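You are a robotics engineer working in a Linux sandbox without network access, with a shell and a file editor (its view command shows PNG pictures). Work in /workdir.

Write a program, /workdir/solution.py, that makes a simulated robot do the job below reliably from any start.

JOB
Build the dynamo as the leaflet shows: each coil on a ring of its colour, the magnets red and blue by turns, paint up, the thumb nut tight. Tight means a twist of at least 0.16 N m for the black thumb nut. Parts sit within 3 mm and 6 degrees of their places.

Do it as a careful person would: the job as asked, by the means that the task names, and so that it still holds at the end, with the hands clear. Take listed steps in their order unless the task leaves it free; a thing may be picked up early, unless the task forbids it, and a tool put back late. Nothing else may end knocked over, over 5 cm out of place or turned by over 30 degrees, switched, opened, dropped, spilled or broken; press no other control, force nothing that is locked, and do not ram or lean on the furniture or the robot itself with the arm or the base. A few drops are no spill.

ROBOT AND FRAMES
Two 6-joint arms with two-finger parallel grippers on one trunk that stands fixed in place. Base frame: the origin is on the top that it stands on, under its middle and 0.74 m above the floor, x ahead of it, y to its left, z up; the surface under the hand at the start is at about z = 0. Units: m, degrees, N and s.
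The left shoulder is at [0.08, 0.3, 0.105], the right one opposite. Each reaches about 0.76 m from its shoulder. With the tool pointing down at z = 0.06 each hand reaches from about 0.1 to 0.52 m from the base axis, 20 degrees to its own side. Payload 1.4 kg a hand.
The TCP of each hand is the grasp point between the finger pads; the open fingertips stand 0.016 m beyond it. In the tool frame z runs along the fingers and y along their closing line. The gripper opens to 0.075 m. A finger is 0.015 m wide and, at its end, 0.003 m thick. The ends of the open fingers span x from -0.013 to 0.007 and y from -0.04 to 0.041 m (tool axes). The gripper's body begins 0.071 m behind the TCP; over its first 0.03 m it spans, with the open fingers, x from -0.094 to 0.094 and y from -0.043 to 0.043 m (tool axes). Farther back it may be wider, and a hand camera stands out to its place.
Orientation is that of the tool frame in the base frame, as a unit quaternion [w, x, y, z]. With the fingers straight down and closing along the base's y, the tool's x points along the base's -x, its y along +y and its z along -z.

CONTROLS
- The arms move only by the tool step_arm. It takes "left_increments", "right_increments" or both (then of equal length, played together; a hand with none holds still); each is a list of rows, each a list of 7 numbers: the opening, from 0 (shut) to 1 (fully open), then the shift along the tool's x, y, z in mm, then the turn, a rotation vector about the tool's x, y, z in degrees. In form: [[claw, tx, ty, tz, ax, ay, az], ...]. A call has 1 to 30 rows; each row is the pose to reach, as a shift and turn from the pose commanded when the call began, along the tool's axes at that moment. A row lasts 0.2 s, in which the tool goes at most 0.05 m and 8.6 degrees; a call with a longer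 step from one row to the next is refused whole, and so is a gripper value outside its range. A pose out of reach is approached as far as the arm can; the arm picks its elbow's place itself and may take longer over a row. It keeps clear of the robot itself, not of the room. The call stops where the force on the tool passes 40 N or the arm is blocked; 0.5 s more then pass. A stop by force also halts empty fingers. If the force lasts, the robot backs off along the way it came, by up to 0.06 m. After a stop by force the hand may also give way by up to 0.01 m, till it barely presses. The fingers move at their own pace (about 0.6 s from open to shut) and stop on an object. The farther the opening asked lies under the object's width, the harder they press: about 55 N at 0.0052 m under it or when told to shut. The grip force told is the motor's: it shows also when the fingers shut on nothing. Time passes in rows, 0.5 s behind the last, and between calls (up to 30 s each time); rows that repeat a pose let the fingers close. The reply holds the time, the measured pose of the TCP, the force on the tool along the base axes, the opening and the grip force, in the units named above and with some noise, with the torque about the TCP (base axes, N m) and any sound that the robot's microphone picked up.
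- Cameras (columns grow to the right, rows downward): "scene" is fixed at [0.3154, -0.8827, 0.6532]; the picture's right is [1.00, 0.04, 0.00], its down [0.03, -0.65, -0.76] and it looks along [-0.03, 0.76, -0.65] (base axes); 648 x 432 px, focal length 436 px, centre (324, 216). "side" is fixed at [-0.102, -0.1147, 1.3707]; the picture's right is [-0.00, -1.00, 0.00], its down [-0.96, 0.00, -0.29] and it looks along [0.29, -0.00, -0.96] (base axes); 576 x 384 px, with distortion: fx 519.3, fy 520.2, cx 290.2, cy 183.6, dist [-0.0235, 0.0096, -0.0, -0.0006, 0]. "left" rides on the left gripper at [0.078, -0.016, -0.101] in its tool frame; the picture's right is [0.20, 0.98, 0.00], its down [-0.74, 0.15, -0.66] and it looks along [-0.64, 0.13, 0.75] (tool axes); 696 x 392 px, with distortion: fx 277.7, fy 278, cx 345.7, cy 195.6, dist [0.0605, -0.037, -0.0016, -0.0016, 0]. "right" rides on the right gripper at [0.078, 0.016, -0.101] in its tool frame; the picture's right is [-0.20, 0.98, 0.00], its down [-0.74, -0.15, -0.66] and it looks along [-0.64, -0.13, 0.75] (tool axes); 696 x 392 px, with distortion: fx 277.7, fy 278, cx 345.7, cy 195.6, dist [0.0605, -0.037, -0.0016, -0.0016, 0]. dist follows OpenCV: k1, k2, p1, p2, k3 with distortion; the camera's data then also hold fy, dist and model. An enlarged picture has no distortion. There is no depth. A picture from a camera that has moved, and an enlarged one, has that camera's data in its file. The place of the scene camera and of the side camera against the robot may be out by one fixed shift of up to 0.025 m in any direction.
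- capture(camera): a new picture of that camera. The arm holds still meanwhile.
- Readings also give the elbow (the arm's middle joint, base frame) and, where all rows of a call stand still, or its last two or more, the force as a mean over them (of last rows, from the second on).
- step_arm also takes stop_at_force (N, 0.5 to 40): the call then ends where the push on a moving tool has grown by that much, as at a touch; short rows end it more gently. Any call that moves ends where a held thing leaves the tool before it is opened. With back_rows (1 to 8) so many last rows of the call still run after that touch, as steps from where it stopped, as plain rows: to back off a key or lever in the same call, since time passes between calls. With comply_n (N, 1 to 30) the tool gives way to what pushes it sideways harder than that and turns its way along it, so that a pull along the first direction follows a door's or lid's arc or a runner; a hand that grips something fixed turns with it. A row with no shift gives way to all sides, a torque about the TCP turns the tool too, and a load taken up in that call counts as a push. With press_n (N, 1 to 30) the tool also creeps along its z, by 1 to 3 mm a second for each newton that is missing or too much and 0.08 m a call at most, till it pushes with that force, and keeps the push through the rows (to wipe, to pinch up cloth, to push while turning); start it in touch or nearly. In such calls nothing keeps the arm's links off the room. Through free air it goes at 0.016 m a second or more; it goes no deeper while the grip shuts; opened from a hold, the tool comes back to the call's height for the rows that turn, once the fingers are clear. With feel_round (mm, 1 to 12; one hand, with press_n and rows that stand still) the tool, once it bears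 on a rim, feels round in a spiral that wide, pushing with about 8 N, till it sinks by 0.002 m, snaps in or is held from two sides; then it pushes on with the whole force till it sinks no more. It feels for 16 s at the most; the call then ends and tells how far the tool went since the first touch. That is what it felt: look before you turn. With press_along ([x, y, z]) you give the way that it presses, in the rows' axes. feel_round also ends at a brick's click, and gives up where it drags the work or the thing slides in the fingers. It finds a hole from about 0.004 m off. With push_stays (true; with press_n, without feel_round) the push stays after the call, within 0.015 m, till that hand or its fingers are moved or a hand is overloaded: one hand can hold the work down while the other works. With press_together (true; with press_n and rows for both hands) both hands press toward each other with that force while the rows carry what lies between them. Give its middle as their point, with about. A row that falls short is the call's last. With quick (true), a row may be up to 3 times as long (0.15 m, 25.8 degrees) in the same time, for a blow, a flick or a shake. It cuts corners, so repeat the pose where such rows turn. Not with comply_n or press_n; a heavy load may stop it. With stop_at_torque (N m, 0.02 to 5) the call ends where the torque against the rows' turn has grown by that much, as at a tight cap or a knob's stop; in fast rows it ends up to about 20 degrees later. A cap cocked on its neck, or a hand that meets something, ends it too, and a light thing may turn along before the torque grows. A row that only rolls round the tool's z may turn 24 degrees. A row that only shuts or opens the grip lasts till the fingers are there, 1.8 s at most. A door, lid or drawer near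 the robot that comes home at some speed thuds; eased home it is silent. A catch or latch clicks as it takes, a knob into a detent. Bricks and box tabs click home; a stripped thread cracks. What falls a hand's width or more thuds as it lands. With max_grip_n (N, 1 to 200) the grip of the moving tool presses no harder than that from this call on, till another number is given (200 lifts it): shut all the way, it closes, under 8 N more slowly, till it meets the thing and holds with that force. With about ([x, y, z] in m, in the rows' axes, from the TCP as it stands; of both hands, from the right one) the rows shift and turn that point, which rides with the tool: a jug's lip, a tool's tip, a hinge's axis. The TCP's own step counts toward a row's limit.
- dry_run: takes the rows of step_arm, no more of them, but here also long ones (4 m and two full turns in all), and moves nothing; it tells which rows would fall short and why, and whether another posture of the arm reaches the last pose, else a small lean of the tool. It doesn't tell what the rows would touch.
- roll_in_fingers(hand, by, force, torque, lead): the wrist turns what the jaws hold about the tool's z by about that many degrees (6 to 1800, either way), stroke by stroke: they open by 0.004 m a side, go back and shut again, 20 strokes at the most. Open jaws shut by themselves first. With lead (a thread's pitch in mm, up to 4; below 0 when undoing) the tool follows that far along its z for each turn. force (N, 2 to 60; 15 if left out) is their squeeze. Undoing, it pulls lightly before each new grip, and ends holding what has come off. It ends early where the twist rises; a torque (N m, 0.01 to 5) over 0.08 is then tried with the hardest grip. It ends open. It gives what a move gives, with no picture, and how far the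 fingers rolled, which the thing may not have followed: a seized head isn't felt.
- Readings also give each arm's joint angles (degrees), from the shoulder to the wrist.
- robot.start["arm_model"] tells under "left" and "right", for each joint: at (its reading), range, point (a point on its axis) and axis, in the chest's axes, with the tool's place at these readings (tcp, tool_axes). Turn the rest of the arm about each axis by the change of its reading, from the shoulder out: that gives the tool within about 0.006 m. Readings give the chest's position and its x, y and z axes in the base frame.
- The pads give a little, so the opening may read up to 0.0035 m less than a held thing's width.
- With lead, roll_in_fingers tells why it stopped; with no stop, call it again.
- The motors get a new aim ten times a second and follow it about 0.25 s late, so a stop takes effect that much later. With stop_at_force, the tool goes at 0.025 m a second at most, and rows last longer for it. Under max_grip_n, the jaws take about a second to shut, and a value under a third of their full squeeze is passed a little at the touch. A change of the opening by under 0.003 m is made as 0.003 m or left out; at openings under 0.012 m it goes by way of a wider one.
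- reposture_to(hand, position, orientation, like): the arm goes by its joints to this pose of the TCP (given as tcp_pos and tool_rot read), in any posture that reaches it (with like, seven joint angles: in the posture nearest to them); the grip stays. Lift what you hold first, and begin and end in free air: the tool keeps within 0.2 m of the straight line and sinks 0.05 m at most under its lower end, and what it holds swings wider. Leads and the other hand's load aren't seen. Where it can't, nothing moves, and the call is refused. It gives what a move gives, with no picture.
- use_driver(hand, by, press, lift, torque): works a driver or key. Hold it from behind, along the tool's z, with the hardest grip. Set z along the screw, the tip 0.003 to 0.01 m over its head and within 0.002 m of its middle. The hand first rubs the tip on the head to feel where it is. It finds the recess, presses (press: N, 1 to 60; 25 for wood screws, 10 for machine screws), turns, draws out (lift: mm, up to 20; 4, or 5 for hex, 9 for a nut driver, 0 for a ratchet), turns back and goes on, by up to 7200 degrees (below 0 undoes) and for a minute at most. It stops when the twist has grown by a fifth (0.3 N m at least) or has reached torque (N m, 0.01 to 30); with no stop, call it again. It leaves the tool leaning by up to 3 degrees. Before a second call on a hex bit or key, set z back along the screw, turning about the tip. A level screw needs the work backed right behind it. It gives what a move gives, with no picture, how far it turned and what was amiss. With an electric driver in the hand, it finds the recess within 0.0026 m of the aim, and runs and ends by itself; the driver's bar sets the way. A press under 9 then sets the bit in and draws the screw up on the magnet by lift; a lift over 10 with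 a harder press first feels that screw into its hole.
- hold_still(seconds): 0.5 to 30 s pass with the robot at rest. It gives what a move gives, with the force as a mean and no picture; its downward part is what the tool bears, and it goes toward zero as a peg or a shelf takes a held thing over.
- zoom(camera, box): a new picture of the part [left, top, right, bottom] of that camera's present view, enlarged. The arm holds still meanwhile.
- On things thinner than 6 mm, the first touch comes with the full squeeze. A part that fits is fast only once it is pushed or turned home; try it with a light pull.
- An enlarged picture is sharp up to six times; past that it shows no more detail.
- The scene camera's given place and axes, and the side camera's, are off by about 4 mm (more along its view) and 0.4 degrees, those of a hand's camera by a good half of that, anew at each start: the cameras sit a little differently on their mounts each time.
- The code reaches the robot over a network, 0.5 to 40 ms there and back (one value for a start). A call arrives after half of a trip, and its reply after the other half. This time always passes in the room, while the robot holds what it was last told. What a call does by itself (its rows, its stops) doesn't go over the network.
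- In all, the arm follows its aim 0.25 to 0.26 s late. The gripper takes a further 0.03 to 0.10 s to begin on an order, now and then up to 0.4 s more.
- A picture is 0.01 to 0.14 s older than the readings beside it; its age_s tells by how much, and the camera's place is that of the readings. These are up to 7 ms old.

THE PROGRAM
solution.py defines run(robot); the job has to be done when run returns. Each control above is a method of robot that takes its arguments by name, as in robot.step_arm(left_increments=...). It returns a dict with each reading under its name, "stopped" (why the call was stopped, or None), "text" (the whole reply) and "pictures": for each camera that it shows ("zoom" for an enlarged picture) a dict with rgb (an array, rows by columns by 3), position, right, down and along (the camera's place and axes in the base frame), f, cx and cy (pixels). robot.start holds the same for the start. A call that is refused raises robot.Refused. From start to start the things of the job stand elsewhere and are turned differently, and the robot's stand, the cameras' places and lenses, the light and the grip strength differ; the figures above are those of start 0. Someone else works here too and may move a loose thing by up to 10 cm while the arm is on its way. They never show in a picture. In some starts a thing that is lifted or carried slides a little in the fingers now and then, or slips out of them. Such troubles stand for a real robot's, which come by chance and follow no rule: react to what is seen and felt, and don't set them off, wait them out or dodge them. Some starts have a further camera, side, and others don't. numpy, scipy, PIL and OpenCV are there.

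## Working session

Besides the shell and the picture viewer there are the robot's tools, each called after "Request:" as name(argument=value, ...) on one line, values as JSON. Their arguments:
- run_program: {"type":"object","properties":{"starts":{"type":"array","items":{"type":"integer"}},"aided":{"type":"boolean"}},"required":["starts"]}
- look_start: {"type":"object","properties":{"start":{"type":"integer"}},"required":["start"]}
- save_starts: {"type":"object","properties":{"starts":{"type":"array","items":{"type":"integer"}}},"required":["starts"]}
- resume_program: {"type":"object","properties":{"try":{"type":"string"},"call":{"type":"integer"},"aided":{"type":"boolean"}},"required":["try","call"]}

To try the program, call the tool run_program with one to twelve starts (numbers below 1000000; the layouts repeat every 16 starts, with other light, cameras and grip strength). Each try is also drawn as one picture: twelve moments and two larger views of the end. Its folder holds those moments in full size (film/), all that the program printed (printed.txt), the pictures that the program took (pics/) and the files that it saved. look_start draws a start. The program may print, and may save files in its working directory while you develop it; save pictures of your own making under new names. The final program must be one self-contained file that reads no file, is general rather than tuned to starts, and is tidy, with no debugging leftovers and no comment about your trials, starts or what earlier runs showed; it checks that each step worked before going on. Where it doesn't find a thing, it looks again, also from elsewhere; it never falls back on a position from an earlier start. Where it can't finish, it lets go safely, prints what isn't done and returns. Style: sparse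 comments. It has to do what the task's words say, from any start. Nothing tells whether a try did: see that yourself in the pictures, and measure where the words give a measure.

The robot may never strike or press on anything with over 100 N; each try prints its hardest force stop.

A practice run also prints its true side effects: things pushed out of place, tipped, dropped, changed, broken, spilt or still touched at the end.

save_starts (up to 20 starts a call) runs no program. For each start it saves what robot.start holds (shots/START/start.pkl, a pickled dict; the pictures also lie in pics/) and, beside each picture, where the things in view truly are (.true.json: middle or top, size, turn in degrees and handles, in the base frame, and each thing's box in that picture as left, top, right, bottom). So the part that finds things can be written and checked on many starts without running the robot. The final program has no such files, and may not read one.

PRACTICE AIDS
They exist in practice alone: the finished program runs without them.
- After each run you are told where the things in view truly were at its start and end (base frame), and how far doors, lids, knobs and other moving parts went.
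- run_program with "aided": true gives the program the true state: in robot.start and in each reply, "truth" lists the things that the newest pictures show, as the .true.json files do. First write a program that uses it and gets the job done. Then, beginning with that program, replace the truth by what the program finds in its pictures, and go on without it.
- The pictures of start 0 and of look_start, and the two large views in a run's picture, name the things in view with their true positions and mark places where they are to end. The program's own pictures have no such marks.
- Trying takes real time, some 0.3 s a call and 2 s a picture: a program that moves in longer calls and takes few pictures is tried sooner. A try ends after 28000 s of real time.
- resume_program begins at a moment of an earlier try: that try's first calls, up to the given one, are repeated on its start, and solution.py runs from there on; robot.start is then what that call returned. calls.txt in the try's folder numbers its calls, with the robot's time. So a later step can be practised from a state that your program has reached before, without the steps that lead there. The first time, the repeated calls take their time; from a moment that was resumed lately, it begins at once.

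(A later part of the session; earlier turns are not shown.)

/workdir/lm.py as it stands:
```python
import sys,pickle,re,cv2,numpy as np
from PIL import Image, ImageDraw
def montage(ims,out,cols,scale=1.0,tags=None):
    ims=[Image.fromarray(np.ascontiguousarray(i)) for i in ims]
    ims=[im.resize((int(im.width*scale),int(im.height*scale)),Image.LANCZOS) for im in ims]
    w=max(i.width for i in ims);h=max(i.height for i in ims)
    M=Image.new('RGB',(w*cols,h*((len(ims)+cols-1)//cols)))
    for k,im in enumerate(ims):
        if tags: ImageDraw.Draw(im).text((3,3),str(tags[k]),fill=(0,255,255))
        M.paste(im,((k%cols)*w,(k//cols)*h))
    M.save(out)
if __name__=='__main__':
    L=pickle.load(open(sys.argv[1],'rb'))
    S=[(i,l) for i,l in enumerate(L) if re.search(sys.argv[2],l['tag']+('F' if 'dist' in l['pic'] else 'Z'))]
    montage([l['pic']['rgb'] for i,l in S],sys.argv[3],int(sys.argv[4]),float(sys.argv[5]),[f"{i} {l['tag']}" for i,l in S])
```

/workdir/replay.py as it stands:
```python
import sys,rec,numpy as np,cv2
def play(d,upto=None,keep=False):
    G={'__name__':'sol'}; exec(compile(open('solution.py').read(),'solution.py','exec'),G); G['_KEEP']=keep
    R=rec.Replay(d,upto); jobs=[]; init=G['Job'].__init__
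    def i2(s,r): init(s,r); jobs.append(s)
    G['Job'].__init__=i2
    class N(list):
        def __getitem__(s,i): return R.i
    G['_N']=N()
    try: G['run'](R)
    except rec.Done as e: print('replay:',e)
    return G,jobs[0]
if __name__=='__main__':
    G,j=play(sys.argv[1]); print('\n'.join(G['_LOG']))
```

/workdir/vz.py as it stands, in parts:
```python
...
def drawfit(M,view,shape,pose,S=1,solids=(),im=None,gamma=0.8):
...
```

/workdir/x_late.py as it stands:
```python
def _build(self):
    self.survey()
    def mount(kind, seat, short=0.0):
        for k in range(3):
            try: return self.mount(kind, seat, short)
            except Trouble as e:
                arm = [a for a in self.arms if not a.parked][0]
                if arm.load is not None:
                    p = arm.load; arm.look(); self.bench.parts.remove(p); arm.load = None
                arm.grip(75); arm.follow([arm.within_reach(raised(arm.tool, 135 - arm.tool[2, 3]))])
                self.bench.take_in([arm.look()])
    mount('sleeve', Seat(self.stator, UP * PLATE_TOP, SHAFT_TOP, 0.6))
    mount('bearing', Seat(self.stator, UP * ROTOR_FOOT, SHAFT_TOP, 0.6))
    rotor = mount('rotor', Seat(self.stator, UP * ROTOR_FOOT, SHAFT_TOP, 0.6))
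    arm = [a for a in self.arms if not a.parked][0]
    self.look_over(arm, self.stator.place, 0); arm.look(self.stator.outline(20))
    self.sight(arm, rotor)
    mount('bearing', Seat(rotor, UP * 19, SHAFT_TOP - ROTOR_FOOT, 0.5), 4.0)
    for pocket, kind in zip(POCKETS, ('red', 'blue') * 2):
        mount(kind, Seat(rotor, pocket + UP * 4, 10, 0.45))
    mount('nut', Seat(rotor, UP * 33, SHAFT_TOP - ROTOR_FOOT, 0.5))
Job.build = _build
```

Request:
run_program(starts=[0,3,6,10])

```text
start 0: the program ran to its end; ended at 270 s after 257 calls; force stops 0; side effects: none; picture: runs/008_start0/film.png
truly, at the start (base frame, m): yellow coil middle [0.455, 0.011, 0.009], turned -109.0 degrees; green coil middle [0.138, 0.037, 0.009], turned -83.0 degrees; white coil middle [0.326, 0.027, 0.009], turned -138.0 degrees; yellow coil middle [0.25, 0.015, 0.009], turned -117.0 degrees; green coil middle [0.329, 0.281, 0.009], turned 31.0 degrees; white coil middle [0.318, 0.163, 0.009], turned -109.0 degrees; brass shaft sleeve middle [0.438, 0.072, 0.012], turned 59.0 degrees; rotor bearing middle [0.45, -0.062, 0.005], turned 171.0 degrees; magnet rotor middle [0.407, -0.324, 0.013], turned -93.0 degrees; rotor bearing middle [0.384, 0.144, 0.005], turned 4.0 degrees; red rotor magnet middle [0.289, -0.238, 0.008], turned -66.0 degrees; blue rotor magnet middle [0.265, -0.305, 0.008], turned -143.0 degrees; red rotor magnet middle [0.178, -0.18, 0.008], turned 11.0 degrees; blue rotor magnet middle [0.278, -0.402, 0.008], turned 86.0 degrees; black thumb nut middle [0.311, -0.54, 0.008], turned -101.0 degrees; stator plate middle [0.303, -0.11, 0.037], turned -90.0 degrees
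truly, at the end (base frame, m): yellow coil middle [0.455, 0.011, 0.009], turned -109.0 degrees; green coil middle [0.138, 0.037, 0.009], turned -83.0 degrees; white coil middle [0.326, 0.027, 0.009], turned -138.0 degrees; yellow coil middle [0.256, 0.019, 0.009], turned -119.0 degrees; green coil middle [0.329, 0.281, 0.009], turned 31.0 degrees; white coil middle [0.318, 0.163, 0.009], turned -109.0 degrees; brass shaft sleeve middle [0.304, -0.11, 0.024], turned 32.0 degrees; rotor bearing middle [0.303, -0.11, 0.04], turned 179.0 degrees; magnet rotor middle [0.303, -0.109, 0.049], turned -50.0 degrees; rotor bearing middle [0.303, -0.11, 0.064], turned -54.0 degrees; red rotor magnet middle [0.288, -0.234, 0.008], turned -67.0 degrees; blue rotor magnet middle [0.275, -0.277, 0.008], turned -166.0 degrees; red rotor magnet middle [0.178, -0.18, 0.008], turned 11.0 degrees; blue rotor magnet middle [0.278, -0.402, 0.008], turned 86.0 degrees; black thumb nut middle [0.342, -0.06, 0.047], turned -42.0 degrees; stator plate middle [0.303, -0.11, 0.037], turned -90.0 degrees
CRASH ValueError('min() iterable argument is empty')

start 3: the program ran to its end; ended at 113 s after 94 calls; force stops 0; side effects: none; picture: runs/008_start3/film.png
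truly, at the start (base frame, m): yellow coil middle [0.433, 0.118, 0.009], turned -109.0 degrees; green coil middle [0.256, 0.087, 0.009], turned -14.0 degrees; white coil middle [0.466, 0.017, 0.009], turned -63.0 degrees; yellow coil middle [0.117, 0.141, 0.009], turned 3.0 degrees; green coil middle [0.33, 0.063, 0.009], turned -94.0 degrees; white coil middle [0.171, -0.03, 0.009], turned -149.0 degrees; brass shaft sleeve middle [0.402, 0.206, 0.012], turned 147.0 degrees; rotor bearing middle [0.464, 0.18, 0.005], turned -40.0 degrees; magnet rotor middle [0.393, -0.375, 0.013], turned 176.0 degrees; rotor bearing middle [0.322, 0.141, 0.005], turned 51.0 degrees; red rotor magnet middle [0.162, -0.106, 0.008], turned -74.0 degrees; blue rotor magnet middle [0.263, -0.276, 0.008], turned -80.0 degrees; red rotor magnet middle [0.061, -0.153, 0.008], turned 38.0 degrees; blue rotor magnet middle [0.192, -0.423, 0.008], turned -165.0 degrees; black thumb nut middle [0.441, -0.5, 0.008], turned -18.0 degrees; stator plate middle [0.303, -0.11, 0.037], turned -90.0 degrees
truly, at the end (base frame, m): yellow coil middle [0.433, 0.118, 0.009], turned -109.0 degrees; green coil middle [0.257, 0.089, 0.009], turned -10.0 degrees; white coil middle [0.466, 0.017, 0.009], turned -63.0 degrees; yellow coil middle [0.117, 0.141, 0.009], turned 3.0 degrees; green coil middle [0.33, 0.063, 0.009], turned -94.0 degrees; white coil middle [0.171, -0.03, 0.009], turned -149.0 degrees; brass shaft sleeve middle [0.303, -0.11, 0.024], turned 103.0 degrees; rotor bearing middle [0.464, 0.18, 0.005], turned -40.0 degrees; magnet rotor middle [0.304, -0.109, 0.045], turned -134.0 degrees; rotor bearing middle [0.224, 0.029, 0.005], turned 21.0 degrees; red rotor magnet middle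 [0.162, -0.106, 0.008], turned -74.0 degrees; blue rotor magnet middle [0.263, -0.276, 0.008], turned -80.0 degrees; red rotor magnet middle [0.061, -0.153, 0.008], turned 38.0 degrees; blue rotor magnet middle [0.192, -0.423, 0.008], turned -165.0 degrees; black thumb nut middle [0.441, -0.5, 0.008], turned -18.0 degrees; stator plate middle [0.303, -0.11, 0.037], turned -90.0 degrees
CRASH Trouble('the rotor is not where it was')

start 6: the program ran to its end; ended at 127 s after 111 calls; force stops 0; side effects: none; picture: runs/008_start6/film.png
truly, at the start (base frame, m): yellow coil middle [0.362, 0.138, 0.009], turned -156.0 degrees; green coil middle [0.3, 0.117, 0.009], turned -69.0 degrees; white coil middle [0.432, 0.192, 0.009], turned -55.0 degrees; yellow coil middle [0.35, 0.296, 0.009], turned -28.0 degrees; green coil middle [0.332, 0.22, 0.009], turned 175.0 degrees; white coil middle [0.21, 0.163, 0.009], turned 65.0 degrees; brass shaft sleeve middle [0.465, 0.0, 0.012], turned 116.0 degrees; rotor bearing middle [0.497, 0.332, 0.005], turned 99.0 degrees; magnet rotor middle [0.418, -0.241, 0.013], turned -91.0 degrees; rotor bearing middle [0.283, 0.342, 0.005], turned 26.0 degrees; red rotor magnet middle [0.121, -0.041, 0.008], turned -83.0 degrees; blue rotor magnet middle [0.279, -0.152, 0.008], turned -60.0 degrees; red rotor magnet middle [0.213, -0.206, 0.008], turned 44.0 degrees; blue rotor magnet middle [0.259, -0.358, 0.008], turned 123.0 degrees; black thumb nut middle [0.333, -0.359, 0.008], turned 107.0 degrees; stator plate middle [0.303, -0.01, 0.037], turned -90.0 degrees
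truly, at the end (base frame, m): yellow coil middle [0.362, 0.138, 0.009], turned -156.0 degrees; green coil middle [0.3, 0.117, 0.009], turned -69.0 degrees; white coil middle [0.432, 0.192, 0.009], turned -55.0 degrees; yellow coil middle [0.35, 0.296, 0.009], turned -28.0 degrees; green coil middle [0.332, 0.22, 0.009], turned 175.0 degrees; white coil middle [0.21, 0.163, 0.009], turned 65.0 degrees; brass shaft sleeve middle [0.303, -0.01, 0.024], turned 100.0 degrees; rotor bearing middle [0.497, 0.332, 0.005], turned 99.0 degrees; magnet rotor middle [0.418, -0.241, 0.013], turned -91.0 degrees; rotor bearing middle [0.303, -0.01, 0.041], turned -39.0 degrees; red rotor magnet middle [0.121, -0.041, 0.008], turned -83.0 degrees; blue rotor magnet middle [0.279, -0.152, 0.008], turned -60.0 degrees; red rotor magnet middle [0.213, -0.206, 0.008], turned 44.0 degrees; blue rotor magnet middle [0.259, -0.358, 0.008], turned 123.0 degrees; black thumb nut middle [0.333, -0.359, 0.008], turned 107.0 degrees; stator plate middle [0.303, -0.01, 0.037], turned -90.0 degrees
CRASH AttributeError("'NoneType' object has no attribute 'outline'")

start 10: the program ran to its end; ended at 137 s after 108 calls; force stops 0; side effects: none; picture: runs/008_start10/film.png
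truly, at the start (base frame, m): yellow coil middle [0.329, 0.288, 0.009], turned -11.0 degrees; green coil middle [0.115, 0.158, 0.009], turned -115.0 degrees; white coil middle [0.235, 0.126, 0.009], turned 14.0 degrees; yellow coil middle [0.277, 0.413, 0.009], turned -10.0 degrees; green coil middle [0.365, 0.226, 0.009], turned -141.0 degrees; white coil middle [0.319, 0.135, 0.009], turned -87.0 degrees; brass shaft sleeve middle [0.262, 0.352, 0.012], turned 108.0 degrees; rotor bearing middle [0.266, 0.207, 0.005], turned 118.0 degrees; magnet rotor middle [0.396, -0.22, 0.013], turned -87.0 degrees; rotor bearing middle [0.467, 0.257, 0.005], turned 167.0 degrees; red rotor magnet middle [0.157, -0.098, 0.008], turned -57.0 degrees; blue rotor magnet middle [0.049, -0.109, 0.008], turned -135.0 degrees; red rotor magnet middle [0.191, -0.173, 0.008], turned 80.0 degrees; blue rotor magnet middle [0.268, -0.378, 0.008], turned 130.0 degrees; black thumb nut middle [0.469, -0.387, 0.008], turned 123.0 degrees; stator plate middle [0.303, -0.01, 0.037], turned -90.0 degrees
truly, at the end (base frame, m): yellow coil middle [0.329, 0.288, 0.009], turned -11.0 degrees; green coil middle [0.115, 0.158, 0.009], turned -115.0 degrees; white coil middle [0.235, 0.126, 0.009], turned 14.0 degrees; yellow coil middle [0.277, 0.413, 0.009], turned -10.0 degrees; green coil middle [0.365, 0.226, 0.009], turned -141.0 degrees; white coil middle [0.319, 0.135, 0.009], turned -87.0 degrees; brass shaft sleeve middle [0.303, -0.01, 0.024], turned 40.0 degrees; rotor bearing middle [0.303, -0.01, 0.04], turned 92.0 degrees; magnet rotor middle [0.304, -0.01, 0.049], turned -49.0 degrees; rotor bearing middle [0.467, 0.257, 0.005], turned 167.0 degrees; red rotor magnet middle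 [0.157, -0.098, 0.008], turned -57.0 degrees; blue rotor magnet middle [0.049, -0.109, 0.008], turned -135.0 degrees; red rotor magnet middle [0.191, -0.173, 0.008], turned 80.0 degrees; blue rotor magnet middle [0.268, -0.378, 0.008], turned 130.0 degrees; black thumb nut middle [0.469, -0.387, 0.008], turned 123.0 degrees; stator plate middle [0.303, -0.01, 0.037], turned -90.0 degrees
CRASH Trouble('the rotor is not where it was')
```

```bash
cd /workdir && cat > lg.sh <<'E'
#!/bin/bash
# lg.sh run from to [pattern]
awk -F'[][]' -v a=${2:-0} -v b=${3:-99999} '/^\[/{n=$2} n>=a && n<=b' runs/$1/log.txt | sed 's/right joints allow.*//; s/left joints allow.*//; s/  */ /g; s/\[ /[/g' | grep -E "${4:-.}" | grep -vE '^ *(File|~|\^)' | cut -c1-${W:-210}
E
chmod +x lg.sh; ./lg.sh 008_start0 30 135
```

```text
[30] step l 1 [0.41 0.46 0.05 1.76 0. -0.09 0.37] -> [435.7 74.2 26.2] F [-0.7 -0.7 0.9] w 30.8 t 40.0 
[31] step l 1 [0.41 0.3 0.05 0.36 0.02 -0.08 0.48] -> [435.6 74.4 25.8] F [-1.4 1.2 1.2] w 30.8 t 40.7 
[32] step l 1 [0. 0. 0. 0. 0. 0. 0.] {'max_grip_n': 30.0} -> [436.4 74.3 24.3] F [-2.9 1.7 -0.4] w 17.2 t 42.0 
[33] << look_in_hand left = None fit([439.53 74.26 -0.58] tilt [0.44 -0.02] yaw 0.3 q 0.99 n 177) local [4.16 0.12 24.17] [-15.88 -0.27]
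[33] >> line_up left sleeve@[439.5 74.3 -0.6] seat(stator,[0. 0. 12.]) 16
[34] step l 9 [0. -17.75 -224.17 -87.01 7.79 -0.72 26.29] -> [301.3 -108.3 108.7] F [0.7 -3.3 1.1] w 17.2 t 44.7 
[35] << look_in_hand left = None fit([304.48 -110.27 84.02] tilt [-0.27 0.09] yaw -27.4 q 1.00 n 177) local [4.24 0.09 24.09] [-15.92 -0.23]
[36] << sight left stator@[305.4 -110.4 0. ] = [305.76 -110.48 0.6 ] tilt [-0.05 0. ] yaw -0.3 fit([308.83 -109.29 2.56] tilt [-0.35 -0.27] yaw -0.2 q 1.00 n 401) held [301.8 -111.89 82.07] tilt [0.03 0.36] yaw
[37] step l 5 [0. 0.44 4.03 3.22 -0.27 -0.23 0.07] -> [306.2 -107.2 105.3] F [-2.8 3.9 -1.7] w 17.2 t 46.6 
[38] << sight left stator@[305.3 -110.5 0. ] = [305.69 -110.32 0.22] tilt [-0.01 0.03] yaw -0.4 fit([306.69 -109.86 0.63] tilt [-0.04 -0. ] yaw -0.2 q 1.00 n 385) held [305.91 -111.32 78.25] tilt [-0.02 0.07] y
[39] step l 5 [0. 0.87 0.31 -0.52 -0.04 -0.01 0.01] -> [305.8 -106. 104. ] F [0.3 0.3 -1.2] w 17.2 t 48.4 
[40] << sight left stator@[305.4 -110.7 0. ] = [305.54 -110.64 0.29] tilt [0.05 0.04] yaw -0.4 fit([305.79 -110.33 0.73] tilt [0.03 0.02] yaw -0.3 q 1.00 n 398) held [305.19 -110.28 76.49] tilt [0.37 0.26] yaw 
[40] << line_up = [305.54 -110.65 12.29] tilt [0.05 0.04] yaw -0.4
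[40] >> push_in left sleeve@[305.2 -110.3 76.5] [305.54 -110.65 12.29] tilt [0.05 0.04] yaw -0.4 0.00
[41] step l 16 [0. 17.8 -1. 64.84 -0.04 -0.39 0.01] {'stop_at_force': 14} -> [305.8 -106.5 39.8] F [1.8 -4.1 4.8] w 17.2 t 52.3 
[42] step l 1 [0.37 0. 0. 0. 0. 0. 0. ] -> [305.8 -105.9 38.8] F [1.7 -2. 1.5] w 28.1 t 53.2 
[43] step l 4 [0.37 -8.76 0.39 -30.77 -0. -0. -0. ] -> [307.1 -107.8 69.1] F [-2. 1.9 -1.5] w 28.1 t 54.6 
[44] << sight left stator@[305.5 -110.7 0. ] = [305.25 -111.04 0.05] tilt [0.06 0.07] yaw -0.4 fit([304.83 -111.37 0.08] tilt [0.06 0.11] yaw -0.4 q 1.00 n 374)
[45] << seated left sleeve@[305.5 -110.7 12. ] seat(stator,[0. 0. 12.]) = True fit([305.33 -110.43 12.61] tilt [0.07 0.11] yaw -27.4 q 0.93 n 147)
[45] << mount = sleeve@[305.5 -110.7 12. ]
[45] >> mount bearing seat(stator,[0. 0. 36.]) 0.00
[45] >> plan bearing@[450.5 -64.2 0. ] seat(stator,[0. 0. 36.])
[45] << plan = (right, 0, 0.00)
[45] >> pick right bearing@[450.5 -64.2 0. ] 0 0.00
[46] step l 15 [0.37 329.82 183.31 -181.93 -8.5 15.53 -58.66] -> [295.5 303.1 153.8] F [3.1 0.7 1. ] w 28.1 t 58.7 
[47] step r 12 [0.57 -107.57 307.36 116.13 -0.06 0.84 7.16] -> [446.7 -60.4 40.2] F [5.5 2.2 0.2] w 42.9 t 61.7 
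[48] << close_look right bearing@[449.9 -63.1 -0.5] = True fit([450.46 -62.6 -2.2 ] tilt [-0.33 -0.13] yaw -0.0 q 1.00 n 188)
[49] step r 3 [0.57 -2.32 -0.68 20.99 0.68 -0.18 0.03] -> [449.3 -61.8 20.5] F [1.1 0.4 0.5] w 42.9 t 63.0 
[50] step r 1 [0.57 0.79 0.38 2.84 -0.15 -0.29 -0.2 ] -> [448. -61.2 17.2] F [6.4 3.6 6. ] w 42.9 t 63.8 
[51] step r 1 [0.57 -0.58 0.23 -0.48 0.13 0.02 0.03] -> [449.1 -61. 17.8] F [-4.7 -2.7 -0.1] w 42.9 t 64.5 
[52] step r 1 [0. 0. 0. 0. 0. 0. 0.] {'max_grip_n': 30.0} -> [450.9 -60.8 17.9] F [5.1 2.7 3.3] w 28.5 t 65.8 
[53] << look_in_hand right = None fit([450.19 -62.19 0.39] tilt [-0.41 -0.44] yaw -0.1 q 1.00 n 183) local [2.23 -0.21 18.11] [0.1 0.57]
[53] >> line_up right bearing@[450.2 -62.2 0.4] seat(stator,[0. 0. 36.]) 0
[54] step r 7 [0. 123.78 -87.65 -84.47 -0.25 0.64 -6.6 ] -> [306.2 -110. 99.1] F [3.5 1.4 0.5] w 28.5 t 68.0 
[55] << look_in_hand right = None fit([305.2 -111.38 81.54] tilt [-0.57 0.22] yaw 6.3 q 0.99 n 183) local [2.23 -0.21 18.12] [0.07 0.49]
[56] << sight right stator@[304.5 -111.8 0. ] = [304.13 -111.07 0.5 ] tilt [-0.23 -0.15] yaw -0.5 fit([303.6 -109.63 1.07] tilt [-0.2 -0.25] yaw -0.4 q 1.00 n 396) held [305.86 -112.8 80.97] tilt [-0.59 0.32] y
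[57] step r 5 [0. 2.41 1.45 2.19 -0.44 -0.38 -0.01] -> [304.8 -109. 98.3] F [2.5 2.3 -0.1] w 28.5 t 69.9 
[58] << sight right stator@[304.6 -111.7 0. ] = [304.25 -111.4 0.18] tilt [-0.24 -0.14] yaw -0.6 fit([303.95 -111.3 0.27] tilt [-0.31 -0.18] yaw -0.6 q 1.00 n 398) held [304.98 -111.96 80.05] tilt [-0.33 -0.13]
[59] step r 5 [0. 1.07 0.64 1.59 -0.09 0.01 -0. ] -> [303.7 -108.2 96.1] F [2.7 0.7 -0.6] w 28.5 t 71.6 
[60] << sight right stator@[304.6 -111.6 0. ] = [304.37 -111.43 0.16] tilt [-0.16 -0.07] yaw -0.6 fit([304.13 -111.36 0.25] tilt [-0.2 -0.08] yaw -0.6 q 1.00 n 399) held [304.11 -111.26 77.77] tilt [-0.28 -0.01
[60] << line_up = [304.33 -111.32 36.16] tilt [-0.16 -0.07] yaw -0.6
[60] >> push_in right bearing@[304.1 -111.3 77.8] [304.33 -111.32 36.16] tilt [-0.16 -0.07] yaw -0.6 0.00
[61] step r 11 [0. -0.44 -0.76 44.58 -0.12 -0.04 -0. ] {'stop_at_force': 14} -> [303.8 -107.8 53.6] F [2.5 -0.5 2.8] w 28.5 t 74.5 
[62] step r 1 [0.53 0. 0. 0. 0. 0. 0. ] -> [303.3 -108.3 52.6] F [1. -0.1 0.7] w 39.4 t 75.5 
[63] step r 4 [0.53 0.18 0.7 -31.98 0. -0. -0. ] -> [304.8 -107.5 82.8] F [0.6 0.4 -1.4] w 39.4 t 76.8 
[64] << sight right stator@[304.6 -111.6 0. ] = [304.56 -111.58 0.11] tilt [-0.14 -0.05] yaw -0.7 fit([304.56 -111.76 0.14] tilt [-0.19 -0.07] yaw -0.7 q 1.00 n 412)
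[65] << seated right bearing@[304.6 -111.6 36. ] seat(stator,[0. 0. 36.]) = True fit([304.62 -111.57 35.25] tilt [-0.11 -0.01] yaw 6.7 q 1.00 n 151)
[65] << mount = bearing@[304.6 -111.6 36. ]
[65] >> mount rotor seat(stator,[0. 0. 36.]) 0.00
[65] >> plan rotor@[409. -331. 0.] seat(stator,[0. 0. 36.])
[65] << plan = (right, 0, 0.00)
[65] >> pick right rotor@[409. -331. 0.] 0 0.00
[66] step r 9 [0.73 -143.15 -197.15 24.25 0.6 -0.22 -7.21] -> [407.4 -325.9 54. ] F [-1. -0.4 -0.4] w 54.6 t 79.6 
[67] << close_look right rotor@[405.6 -329.3 -0.3] = True fit([405.65 -329.32 -0.65] tilt [-0.81 -0.02] yaw 41.7 q 0.70 n 550)
[68] step r 4 [0.73 1.1 0.56 26.19 -0.19 0.14 -0.21] -> [406.7 -326. 29.7] F [0.3 0.9 2. ] w 54.6 t 81.5 
[69] step r 1 [0.73 0.27 0.86 3.41 0.15 0.02 0.01] -> [407.1 -325.2 25.4] F [0. 0.3 1.8] w 54.6 t 82.2 
[70] step r 1 [0.73 0.61 0.11 -0.91 0.15 0.02 0.13] -> [406. -324.4 25.3] F [-0.9 0.6 0.1] w 54.6 t 82.9 
[71] step r 1 [0. 0. 0. 0. 0. 0. 0.] {'max_grip_n': 30.0} -> [407.1 -324.6 25.6] F [-3.7 0. -0.2] w 41.7 t 84.3 
[72] << look_in_hand right = None fit([407.01 -331.41 -0.97] tilt [1.05 0.71] yaw 41.6 q 0.48 n 544) local [0.77 -0.28 26.43] [0.19 0.88]
[72] >> line_up right rotor@[405.3 -329.1 -0.5] seat(stator,[0. 0. 36.]) 0
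[73] step r 10 [0. 114.8 212.24 -81.16 -0.82 0.78 -42.44] -> [303.8 -106.9 108.2] F [2.9 2.1 -0.9] w 41.7 t 87.4 
[74] << look_in_hand right = None fit([305.02 -110.64 82.26] tilt [0.45 -0.09] yaw 83.9 q 0.62 n 545) local [0.82 -0.2 26.32] [0.1 0.71]
[75] step r 5 [0. 0.78 -0.49 3.95 0.29 0.36 0.01] -> [303.2 -107.5 106.1] F [-0.3 0.4 0.1] w 41.7 t 89.4 
[75] << line_up = [304.63 -111.61 36. ] tilt [0. 0.] yaw -0.5
[75] >> push_in right rotor@[304.3 -111.5 80.2] [304.63 -111.61 36. ] tilt [0. 0.] yaw -0.5 0.00
[76] step r 12 [0. -0.05 -1.39 47.14 -0.02 -0.12 -0. ] {'stop_at_force': 14} -> [303.2 -107.3 62.5] F [3. 2. 9.3] w 41.7 t 92.4 
[77] step r 1 [0.69 0. 0. 0. 0. 0. 0. ] -> [303. -107.3 63.3] F [0.1 0.3 0.1] w 51.9 t 94.1 
[78] step r 4 [0.69 0.03 0.77 -31.98 0. -0. 0. ] -> [303.9 -107.8 89.5] F [-0.4 0.3 -2.2] w 51.9 t 95.5 
[78] << mount = rotor@[304.6 -111.6 36. ]
[79] step r 3 [1. 16.27 1.97 -45. 0.76 -0.41 -0.06] -> [291.8 -116.2 135.9] F [2.3 2.3 1.1] w 74.9 t 96.6 
[81] << sight right rotor@[304.6 -111.6 36. ] = [303.95 -111.9 37.58] tilt [0.14 -0.02] yaw 84.4 fit([303.95 -111.9 37.58] tilt [0.14 -0.02] yaw 84.4 q 0.76 n 613)
[81] >> mount bearing seat(rotor,[0. 0. 19.]) 4.00
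[81] >> plan bearing@[391.8 142. 0. ] seat(rotor,[0. 0. 19.])
[81] >> hand_over bearing@[391.8 142. 0. ]
[83] >> pick left bearing@[391.8 142. 0. ] 0 10.00
[84] step r 9 [1. 146.92 -176.34 -16.65 0.38 -0.9 49.78] -> [289.1 -348.3 150. ] F [2.3 -0.4 0.7] w 74.9 t 99.8 
[85] step l 8 [0.57 -103.27 -154.28 112.99 0.63 0.14 25.26] -> [389. 146. 40.3] F [-3.8 1.6 -0.9] w 42.9 t 101.9 
[86] << close_look left bearing@[391.8 142. 0. ] = False fit([379.12 143.55 4.15] tilt [-1.07 -0.1 ] yaw 0.0 q 0.32 n 192)
[86] !! pick Trouble the bearing is not where it was
[86] !! hand_over Trouble the bearing is not where it was
[86] !! mount Trouble the bearing is not where it was
[87] step l 1 [1. 0. 0. 0. 0. 0. 0.] -> [389.9 144.5 40.5] F [-2.5 1.9 -0.8] w 74.9 t 103.0 
[88] step l 5 [1. 0.08 0.68 -96.93 -0.07 -2. -0.01] -> [389.9 146.5 135.3] F [5.1 -1.8 1.7] w 74.9 t 104.8 
[89] >> mount bearing seat(rotor,[0. 0. 19.]) 4.00
[89] >> plan bearing@[382. 143.6 0. ] seat(rotor,[0. 0. 19.])
[89] >> hand_over bearing@[382. 143.6 0. ]
[91] >> pick left bearing@[382. 143.6 0. ] 0 10.00
[92] step l 5 [0.57 10.35 -3.49 95.53 -0.06 1.93 0.44] -> [382.2 148.3 41.5] F [-3.2 1.5 -0.1] w 43.3 t 107.6 
[93] << close_look left bearing@[382. 143.6 0. ] = False fit([379.94 143.84 2.19] tilt [-0.66 -1.45] yaw 0.0 q 0.35 n 189)
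[93] !! pick Trouble the bearing is not where it was
[93] !! hand_over Trouble the bearing is not where it was
[93] !! mount Trouble the bearing is not where it was
[94] step l 1 [1. 0. 0. 0. 0. 0. 0.] -> [382.5 148. 41. ] F [-2.7 0.7 -0.5] w 74.9 t 108.8 
[95] step l 5 [1. 0.06 0.68 -96.4 -0. 0. -0. ] -> [383.6 146.8 136.1] F [-4.2 1.6 -2.2] w 74.9 t 110.3 
[96] >> mount bearing seat(rotor,[0. 0. 19.]) 4.00
[96] >> plan bearing@[381.3 143.7 0. ] seat(rotor,[0. 0. 19.])
[96] >> hand_over bearing@[381.3 143.7 0. ]
[98] >> pick left bearing@[381.3 143.7 0. ] 0 10.00
[99] step l 5 [0.57 2.43 -0.96 96.66 -0.15 0.18 0.23] -> [380.2 148.4 40.4] F [-3. 1.3 -0.3] w 43.3 t 112.9 
[100] << close_look left bearing@[387.4 141.3 -2.1] = True fit([384.34 142.83 -4.23] tilt [0.73 0.64] yaw 0.0 q 1.00 n 185)
[101] step l 4 [0.57 -5.19 0.27 21.7 0.04 -0.18 -0.14] -> [385.7 145.4 20.6] F [-0.2 0.3 1.2] w 43.3 t 114.5 
[102] step l 1 [0.57 1.14 0.45 3.41 -0.04 -0.04 -0.14] -> [384.8 146.3 16.5] F [3.7 -1.9 6.8] w 43.3 t 115.2 
[103] step l 1 [0.57 -0.09 0.13 -0.7 0.18 0.38 -0.14] -> [384.8 146.5 16.5] F [-3.4 -0.1 0.8] w 43.3 t 116.0 
[104] step l 1 [0. 0. 0. 0. 0. 0. 0.] {'max_grip_n': 30.0} -> [385. 146.7 16.5] F [-1. 1.5 1.6] w 28.9 t 117.3 
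[105] << look_in_hand left = None fit([387.89 141.72 -1.22] tilt [0.58 0.37] yaw -0.1 q 0.99 n 186) local [-0.33 0.27 17.26] [-0.65 -0.38]
[106] step l 10 [0. 85.3 -239.81 -17.14 0.59 -0.84 31.9 ] -> [197.1 -24.1 30.8] F [-0.1 -1.1 0. ] w 28.9 t 120.2 
[107] step l 6 [0. 1.1 -0.9 15.79 -0.26 -0.06 0.12] -> [195.6 -24.1 19.3] F [1.4 -3.4 7.4] w 28.9 t 121.9 
[108] step l 1 [0.53 0. 0. 0. 0. 0. 0. ] -> [193.5 -25.1 19.4] F [1.5 -3.7 9.2] w 39.8 t 122.9 
[108] >> plan bearing@[194.7 -30.3 0. ] seat(rotor,[0. 0. 19.])
[109] << plan = (right, 0, 0.00)
[109] >> pick right bearing@[194.7 -30.3 0. ] 0 0.00
[111] step l 13 [0.53 234.13 247.18 -133.87 -1.18 1.31 -57.73] -> [292.7 302.2 146.7] F [0.8 -0.4 -0.7] w 40.2 t 126.2 
[112] step r 13 [0.57 157.41 296.82 113.07 -0.88 1.03 -76.03] -> [188. -25.3 40.3] F [-0.3 -0.7 1.1] w 42.1 t 129.4 
[113] << close_look right bearing@[198.4 -24.5 0.9] = True fit([198.58 -24.13 1.56] tilt [0.71 0.09] yaw -32.2 q 1.00 n 186)
[114] step r 3 [0.57 -6.17 -3.94 18.79 0.31 -0.11 0.12] -> [193.2 -21.8 20. ] F [1.2 2.4 -0.3] w 42.1 t 130.9 
[115] step r 1 [0.57 -0.91 -0.34 0.03 -0.01 -0.04 -0.08] -> [193.7 -22. 19.7] F [-1.8 -3.1 -0.5] w 42.1 t 131.7 
[116] step r 1 [0.57 -0.88 0.2 -0.26 -0.01 -0.04 -0.14] -> [194.6 -20.5 20.1] F [-2. -3.3 0. ] w 42.1 t 132.4 
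[117] step r 1 [0. 0. 0. 0. 0. 0. 0.] {'max_grip_n': 30.0} -> [195.5 -20.4 20.5] F [-1.1 0.5 -0.2] w 28.9 t 133.7 
[118] << look_in_hand right = None fit([199.54 -25.04 1.68] tilt [0.72 0.23] yaw -32.2 q 0.99 n 185) local [1.38 -0.09 18.52] [0.23 -0.61]
[118] >> line_up right bearing@[199.5 -25. 1.7] seat(rotor,[0. 0. 19.]) 0
[119] step r 7 [0. 32.27 -132.18 -83.23 0.66 0.41 25.98] -> [303.6 -104.3 100. ] F [-1.5 -0.6 -1.8] w 28.9 t 135.9 
[120] << look_in_hand right = None fit([305.4 -110.33 81.22] tilt [0.22 -0.17] yaw -57.9 q 1.00 n 185) local [1.41 -0.08 18.49] [0.17 -0.62]
[121] << sight right rotor@[304.6 -111.6 36. ] = [304.95 -113.11 36.44] tilt [0.17 0.02] yaw 84.1 fit([304.95 -113.11 36.44] tilt [0.17 0.02] yaw 84.1 q 0.75 n 546) held [305.4 -110.33 81.22] tilt [0.22 -0.17] 
[122] step r 5 [0. 2.12 -2.02 2.47 -0.08 0.18 -0. ] -> [302.9 -108.3 98.3] F [3.3 1.3 0.4] w 28.9 t 137.9 
[123] << sight right rotor@[304.6 -111.6 36. ] = [304.44 -112.25 36.8 ] tilt [0.2 -0.11] yaw 84.2 fit([304.44 -112.25 36.8 ] tilt [0.2 -0.11] yaw 84.2 q 0.75 n 545) held [304.51 -114.44 79.55] tilt [-0.15 0.19]
[124] step r 5 [0. -1.02 1.66 0.43 -0.08 -0.44 -0. ] -> [303.2 -107. 98.4] F [0.8 -0.7 -1.9] w 28.9 t 139.6 
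[125] << sight right rotor@[304.6 -111.6 36. ] = [304.65 -112.63 36.74] tilt [0.19 -0.08] yaw 84.2 fit([304.65 -112.63 36.74] tilt [0.19 -0.08] yaw 84.2 q 0.73 n 549) held [304.98 -113.01 79.62] tilt [0.26 -0.2
[125] << line_up = [304.63 -112.69 55.74] tilt [0.19 -0.08] yaw 84.2
[125] >> push_in right bearing@[305. -113. 79.6] [304.63 -112.69 55.74] tilt [0.19 -0.08] yaw 84.2 4.00
[126] step r 7 [0. 0.19 0.42 22.89 -0.07 0.2 -0. ] {'stop_at_force': 14} -> [303.6 -106.9 78.7] F [2.5 0.7 7.9] w 28.9 t 141.8 
[127] step r 1 [0.53 0. 0. 0. 0. 0. 0. ] -> [304. -107.8 79.3] F [-0.7 -1. 0.9] w 39.8 t 143.6 
[128] step r 4 [0.53 -0.15 -0.21 -32. 0. -0. 0. ] -> [303.5 -106.5 107.1] F [-0.1 -0.8 -0.6] w 40.2 t 144.9 
[129] << sight right rotor@[304.6 -111.6 36. ] = [304.27 -112.87 36.66] tilt [0.26 0.12] yaw 84.0 fit([304.27 -112.87 36.66] tilt [0.26 0.12] yaw 84.0 q 0.78 n 524)
[130] << seated right bearing@[304.6 -111.6 55. ] seat(rotor,[0. 0. 19.]) = False fit([305.53 -113.66 58.68] tilt [-4.82 -3.52] yaw -58.3 q 1.00 n 167)
[130] << mount = bearing@[304.6 -111.6 55. ]
[130] >> mount red seat(rotor,[55. 0. 4.]) 0.00
[130] >> plan red@[290.3 -239.1 0. ] seat(rotor,[55. 0. 4.])
[130] << plan = (right, 0, 0.00)
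[130] >> pick right red@[290.3 -239.1 0. ] 0 0.00
[131] step r 6 [0.51 92.66 -89.67 62.44 -0.5 -0.19 23.04] -> [287.7 -235.1 45.4] F [1.8 -0.5 -0.1] w 37.1 t 147.2 
[132] << close_look right red@[278.3 -243. 4.9] = True fit([283.15 -241.5 8.19] tilt [-0.29 -1.63] yaw 0.0 q 0.60 n 121)
[133] step r 1 [0.51 5.48 -0.44 -7.16 -0.4 -0.78 -0.28] -> [284.4 -236.9 52. ] F [2. 0.6 0.6] w 37.1 t 148.2 
[134] << close_look right red@[278.3 -243. 4.9] = False fit([277.42 -243.79 5.94] tilt [0.03 -0.98] yaw -0.2 q 0.57 n 114)
[134] !! pick Trouble the red is not where it was
[134] !! mount Trouble the red is not where it was
[135] step r 1 [1. 0. 0. 0. 0. 0. 0.] -> [283.7 -236.7 51.8] F [1.2 0.7 0.1] w 74.9 t 149.3 
```

```bash
cd /workdir; cat > fits.py <<'E'
# fits.py run calls cols scale : draws the best fit made at these calls (replays the run's own solution.py)
import replay,vz,types,sys,numpy as np,pickle,os
from lm import montage
run=sys.argv[1]; want=[int(x) for x in sys.argv[2].split(',')]
G,j=replay.play(run,upto=max(want),keep=True,src=f'runs/{run}/solution.py'); M=types.SimpleNamespace(**G)
ims=[];tags=[]
for w in want:
    F=[f for f in G['_FITS'] if f[0]==w]
    if not F: continue
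    n,view,shape,r,p0,solids,blind=F[-1] if len(sys.argv)>5 else max(F,key=lambda f:f[3].quality*(f[3].count>20))
    view.blind=blind
    ims.append(vz.drawfit(M,view,shape,r.pose,1,solids)); tags.append(f'{n} q{r.quality:.2f}')
montage(ims,'v/a.png',int(sys.argv[3]),float(sys.argv[4]),tags)
E
sed -i "s/def play(d,upto=None,keep=False):/def play(d,upto=None,keep=False,src='solution.py'):/; s/open('solution.py').read()/open(src).read()/" replay.py; python3 fits.py 008_start0 67,72,81,86,121,130,132,134 2 1 last
```

```text
replay: end
```

View /workdir/v/a.png

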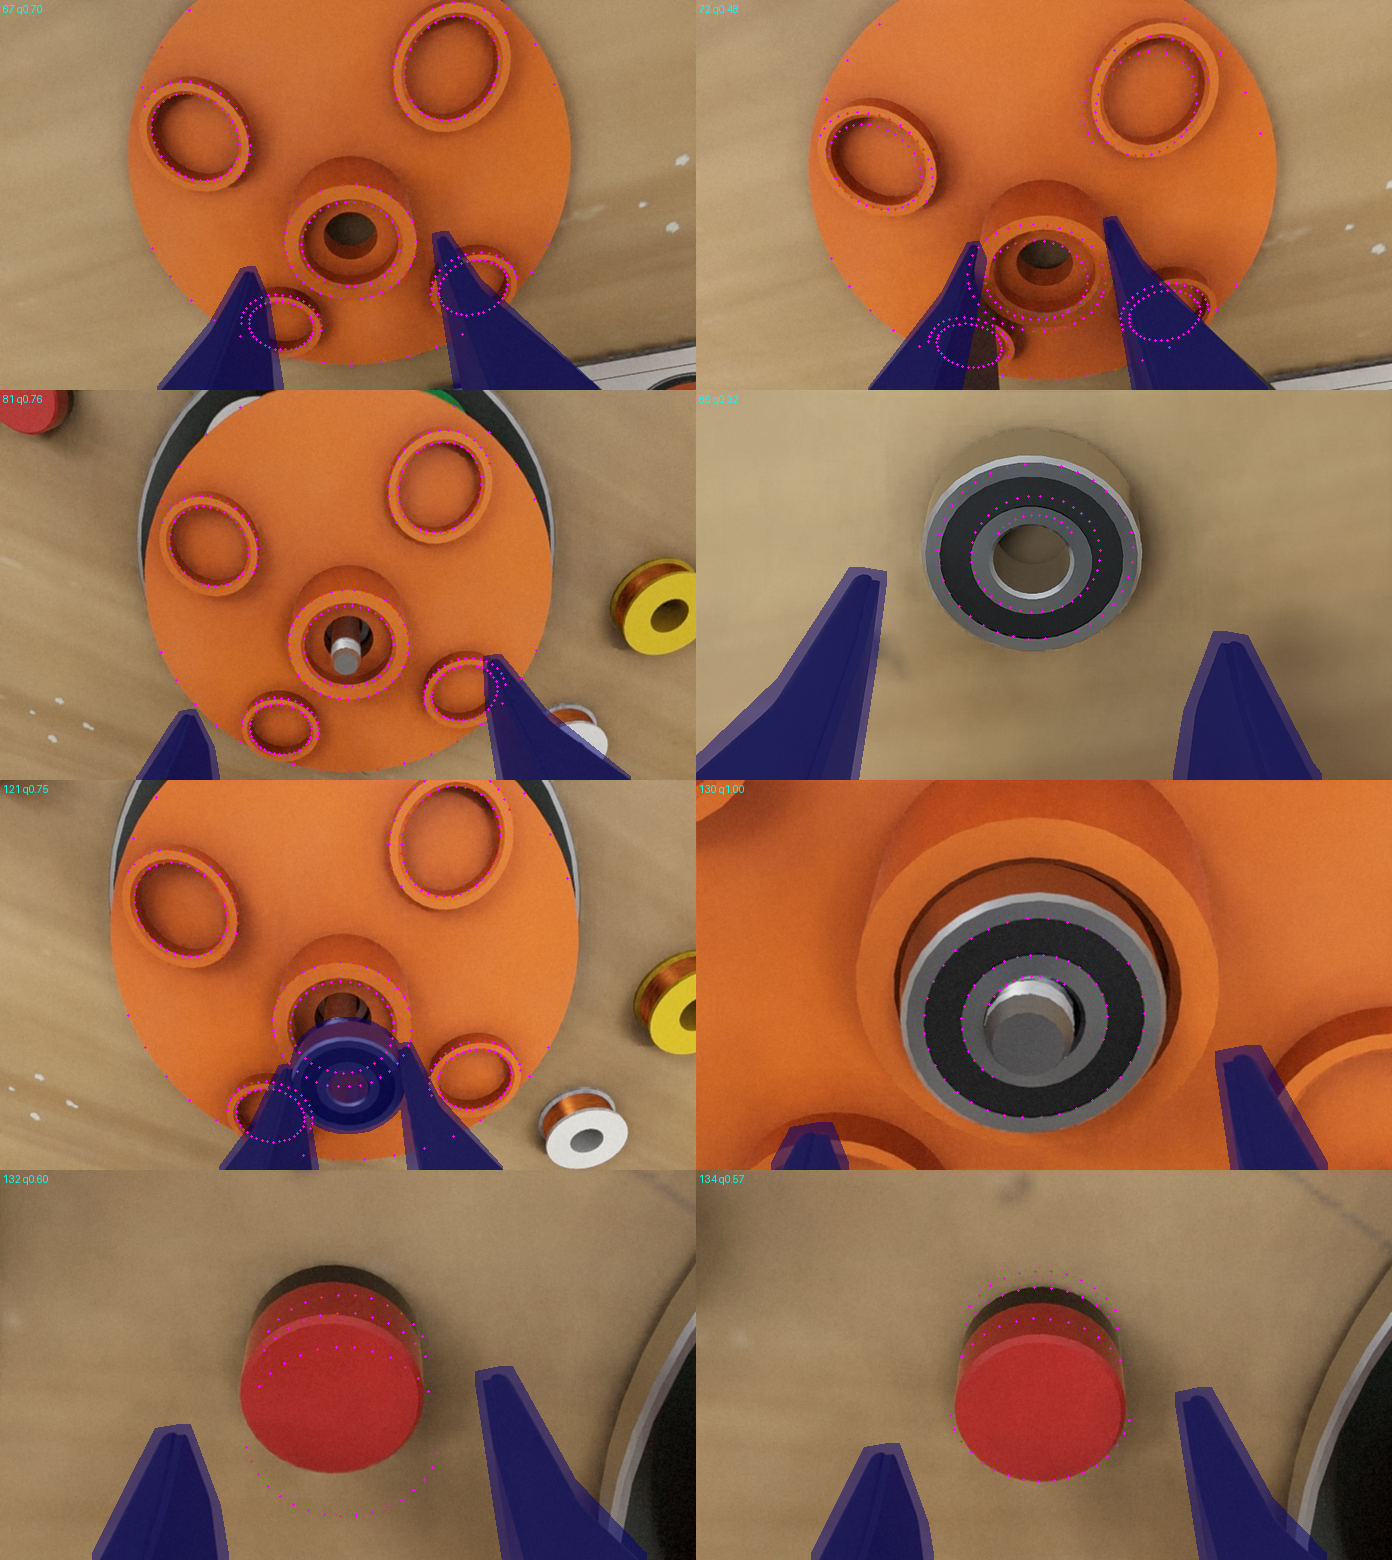

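```bash
cd /workdir && W=190 ./lg.sh 008_start0 136 999 '<<|!! [cl]|roll|feel|stop' | cut -c1-190 | head -60; echo; W=170 ./lg.sh 008_start3 30 999 '<< [cs][le]|look_in|!! [cls]|left the|feel|push' | head -40
```

```text
[137] << plan = (right, 0, 0.00)
[139] << close_look right red@[281.7 -243.8 0. ] = False fit([277.46 -243.3 5.16] tilt [-0.12 -1.2 ] yaw 0.0 q 0.58 n 118)
[142] << plan = (right, 0, 0.00)
[144] << close_look right red@[275.1 -244.4 3.1] = True fit([277.92 -243.59 5.14] tilt [-0.55 -1.55] yaw 0.0 q 0.61 n 117)
[146] << close_look right red@[272.4 -244.5 2.2] = True fit([274.11 -243.97 3.63] tilt [-0.03 -0.57] yaw -0.1 q 0.61 n 114)
[153] << plan = (right, 0, -10.00)
[156] << close_look right blue@[247.8 -307.1 0.4] = True fit([248.2 -307.12 0.73] tilt [-0.48 -1.9 ] yaw -0.0 q 0.63 n 117)
[164] << plan = (right, 0, -10.00)
[167] << close_look right blue@[248. -311.3 0.6] = True fit([248.52 -311.36 0.92] tilt [-0.1 -2.03] yaw 0.0 q 0.63 n 114)
[175] << plan = (right, 0, -10.00)
[178] << close_look right blue@[254.1 -286.1 0.6] = True fit([254.55 -286.07 0.88] tilt [0.1 -1.87] yaw 0.0 q 0.65 n 114)
[184] << plan = (right, 0, 10.00)
[186] << close_look right red@[270.9 -244. 0.5] = True fit([271.18 -243.98 0.83] tilt [0.1 -1.15] yaw 0.0 q 0.61 n 114)
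[193] << plan = (right, 0, 10.00)
[195] << close_look right red@[270.9 -244.2 0.3] = True fit([271.11 -244.19 0.55] tilt [-0.03 -0.93] yaw 0.0 q 0.63 n 114)
[202] << plan = (right, 0, 10.00)
[204] << close_look right red@[270.7 -242.9 0. ] = True fit([270.68 -242.86 0.07] tilt [-0.02 -0.9 ] yaw 0.0 q 0.62 n 114)
[212] << plan = (right, 0, 0.00)
[215] << close_look right blue@[253.4 -285.4 -0.1] = True fit([253.35 -285.44 -0.17] tilt [-0.17 -0.64] yaw -0.0 q 0.61 n 114)
[223] << plan = (right, 0, 0.00)
[226] << close_look right blue@[252.9 -285. 0.1] = True fit([253.02 -284.99 0.18] tilt [0.05 -0.93] yaw 0.0 q 0.62 n 114)
[234] << plan = (right, 0, 0.00)
[237] << close_look right blue@[253.1 -285.2 -0.2] = True fit([252.9 -285.24 -0.36] tilt [-0.17 -1.4 ] yaw -0.0 q 0.64 n 114)
[243] << plan = (right, 0, 0.00)
[245] << close_look right nut@[296.2 -540. -2.8] = True fit([295.91 -539.6 -8.78] tilt [-0.04 0.95] yaw -0.0 q 0.99 n 172)
[250] << look_in_hand right = None fit([296.4 -538.71 -1.34] tilt [-0.92 0.49] yaw -0.2 q 0.95 n 215) local [1.13 -0.27 18.89] [0.3 1.05]
[252] << look_in_hand right = None fit([306.15 -111.42 82.77] tilt [0. -0.71] yaw 83.3 q 0.97 n 213) local [0.89 -0.47 19.13] [0.57 1.6 ]
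[253] !! line_up Trouble the rotor is not where it was

[33] << look_in_hand left = None fit([401.18 213.96 -1.29] tilt [0.24 0.48] yaw -0.5 q 0.98 n 175) local [5.4 0.03 26.34] [-16.36 -0.19]
[35] << look_in_hand left = None fit([306.91 -102.72 84.54] tilt [-0.28 0.07] yaw -45.0 q 1.00 n 175) local [5.39 0.04 26.35] [-16.39 -0.19]
[44] >> push_in left sleeve@[307.8 -104.6 76.6] [307.77 -104.6 11.79] tilt [-0.07 -0.04] yaw 1.5 0.00
[49] << seated left sleeve@[307.8 -104.7 12. ] seat(stator,[0. 0. 12.]) = True fit([307.19 -104.45 12.97] tilt [0.03 -0.09] yaw -45.9 q 0.98 n 150)
[51] << close_look left bearing@[322.3 147.7 -0.5] = True fit([321.43 148.28 -0.99] tilt [0.66 0.37] yaw 0.0 q 1.00 n 185)
[53] << close_look left bearing@[322.3 147.7 -0.5] = False fit([327.13 156.57 -3.05] tilt [-0.5 0.22] yaw -0.0 q 0.26 n 186)
[58] << close_look left bearing@[323.1 147.5 -0.8] = True fit([322.26 148. -1.44] tilt [0.67 0.35] yaw 0.0 q 1.00 n 187)
[63] << look_in_hand left = None fit([322.81 147.55 -0.27] tilt [0.87 0.21] yaw -0.0 q 1.00 n 184) local [0.84 0.24 17.67] [-0.75 -0.63]
[69] << close_look right bearing@[225.7 29.8 0. ] = False fit([224.89 32.93 -2.13] tilt [-0.28 -0.02] yaw -28.4 q 0.24 n 187)
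[74] << close_look right bearing@[224.1 34.1 0. ] = False fit([224.78 31.25 1.78] tilt [0.31 -0.14] yaw -0.0 q 0.35 n 190)
[79] << close_look right rotor@[402.7 -371.6 -0.1] = True fit([402.96 -371.65 -0.22] tilt [-0.64 0.06] yaw 42.5 q 0.69 n 545)
[84] << look_in_hand right = None fit([402.79 -371.6 -0.36] tilt [-0.6 0.06] yaw 42.2 q 0.61 n 550) local [0.08 -0.27 26.63] [0.19 0.71]
[86] << look_in_hand right = None fit([307.3 -103.85 82.37] tilt [0.27 -0.42] yaw 92.0 q 0.61 n 551) local [0.1 -0.26 26.62] [0.13 0.72]
[88] >> push_in right rotor@[307.6 -105. 78.6] [307.81 -104.7 36. ] tilt [0. 0.] yaw 1.5 0.00
[94] !! sight Trouble the rotor is not where it was fit([307.4 -104.48 37.77] tilt [-1.13 4.12] yaw 92.2 q 0.37 n 619)
```

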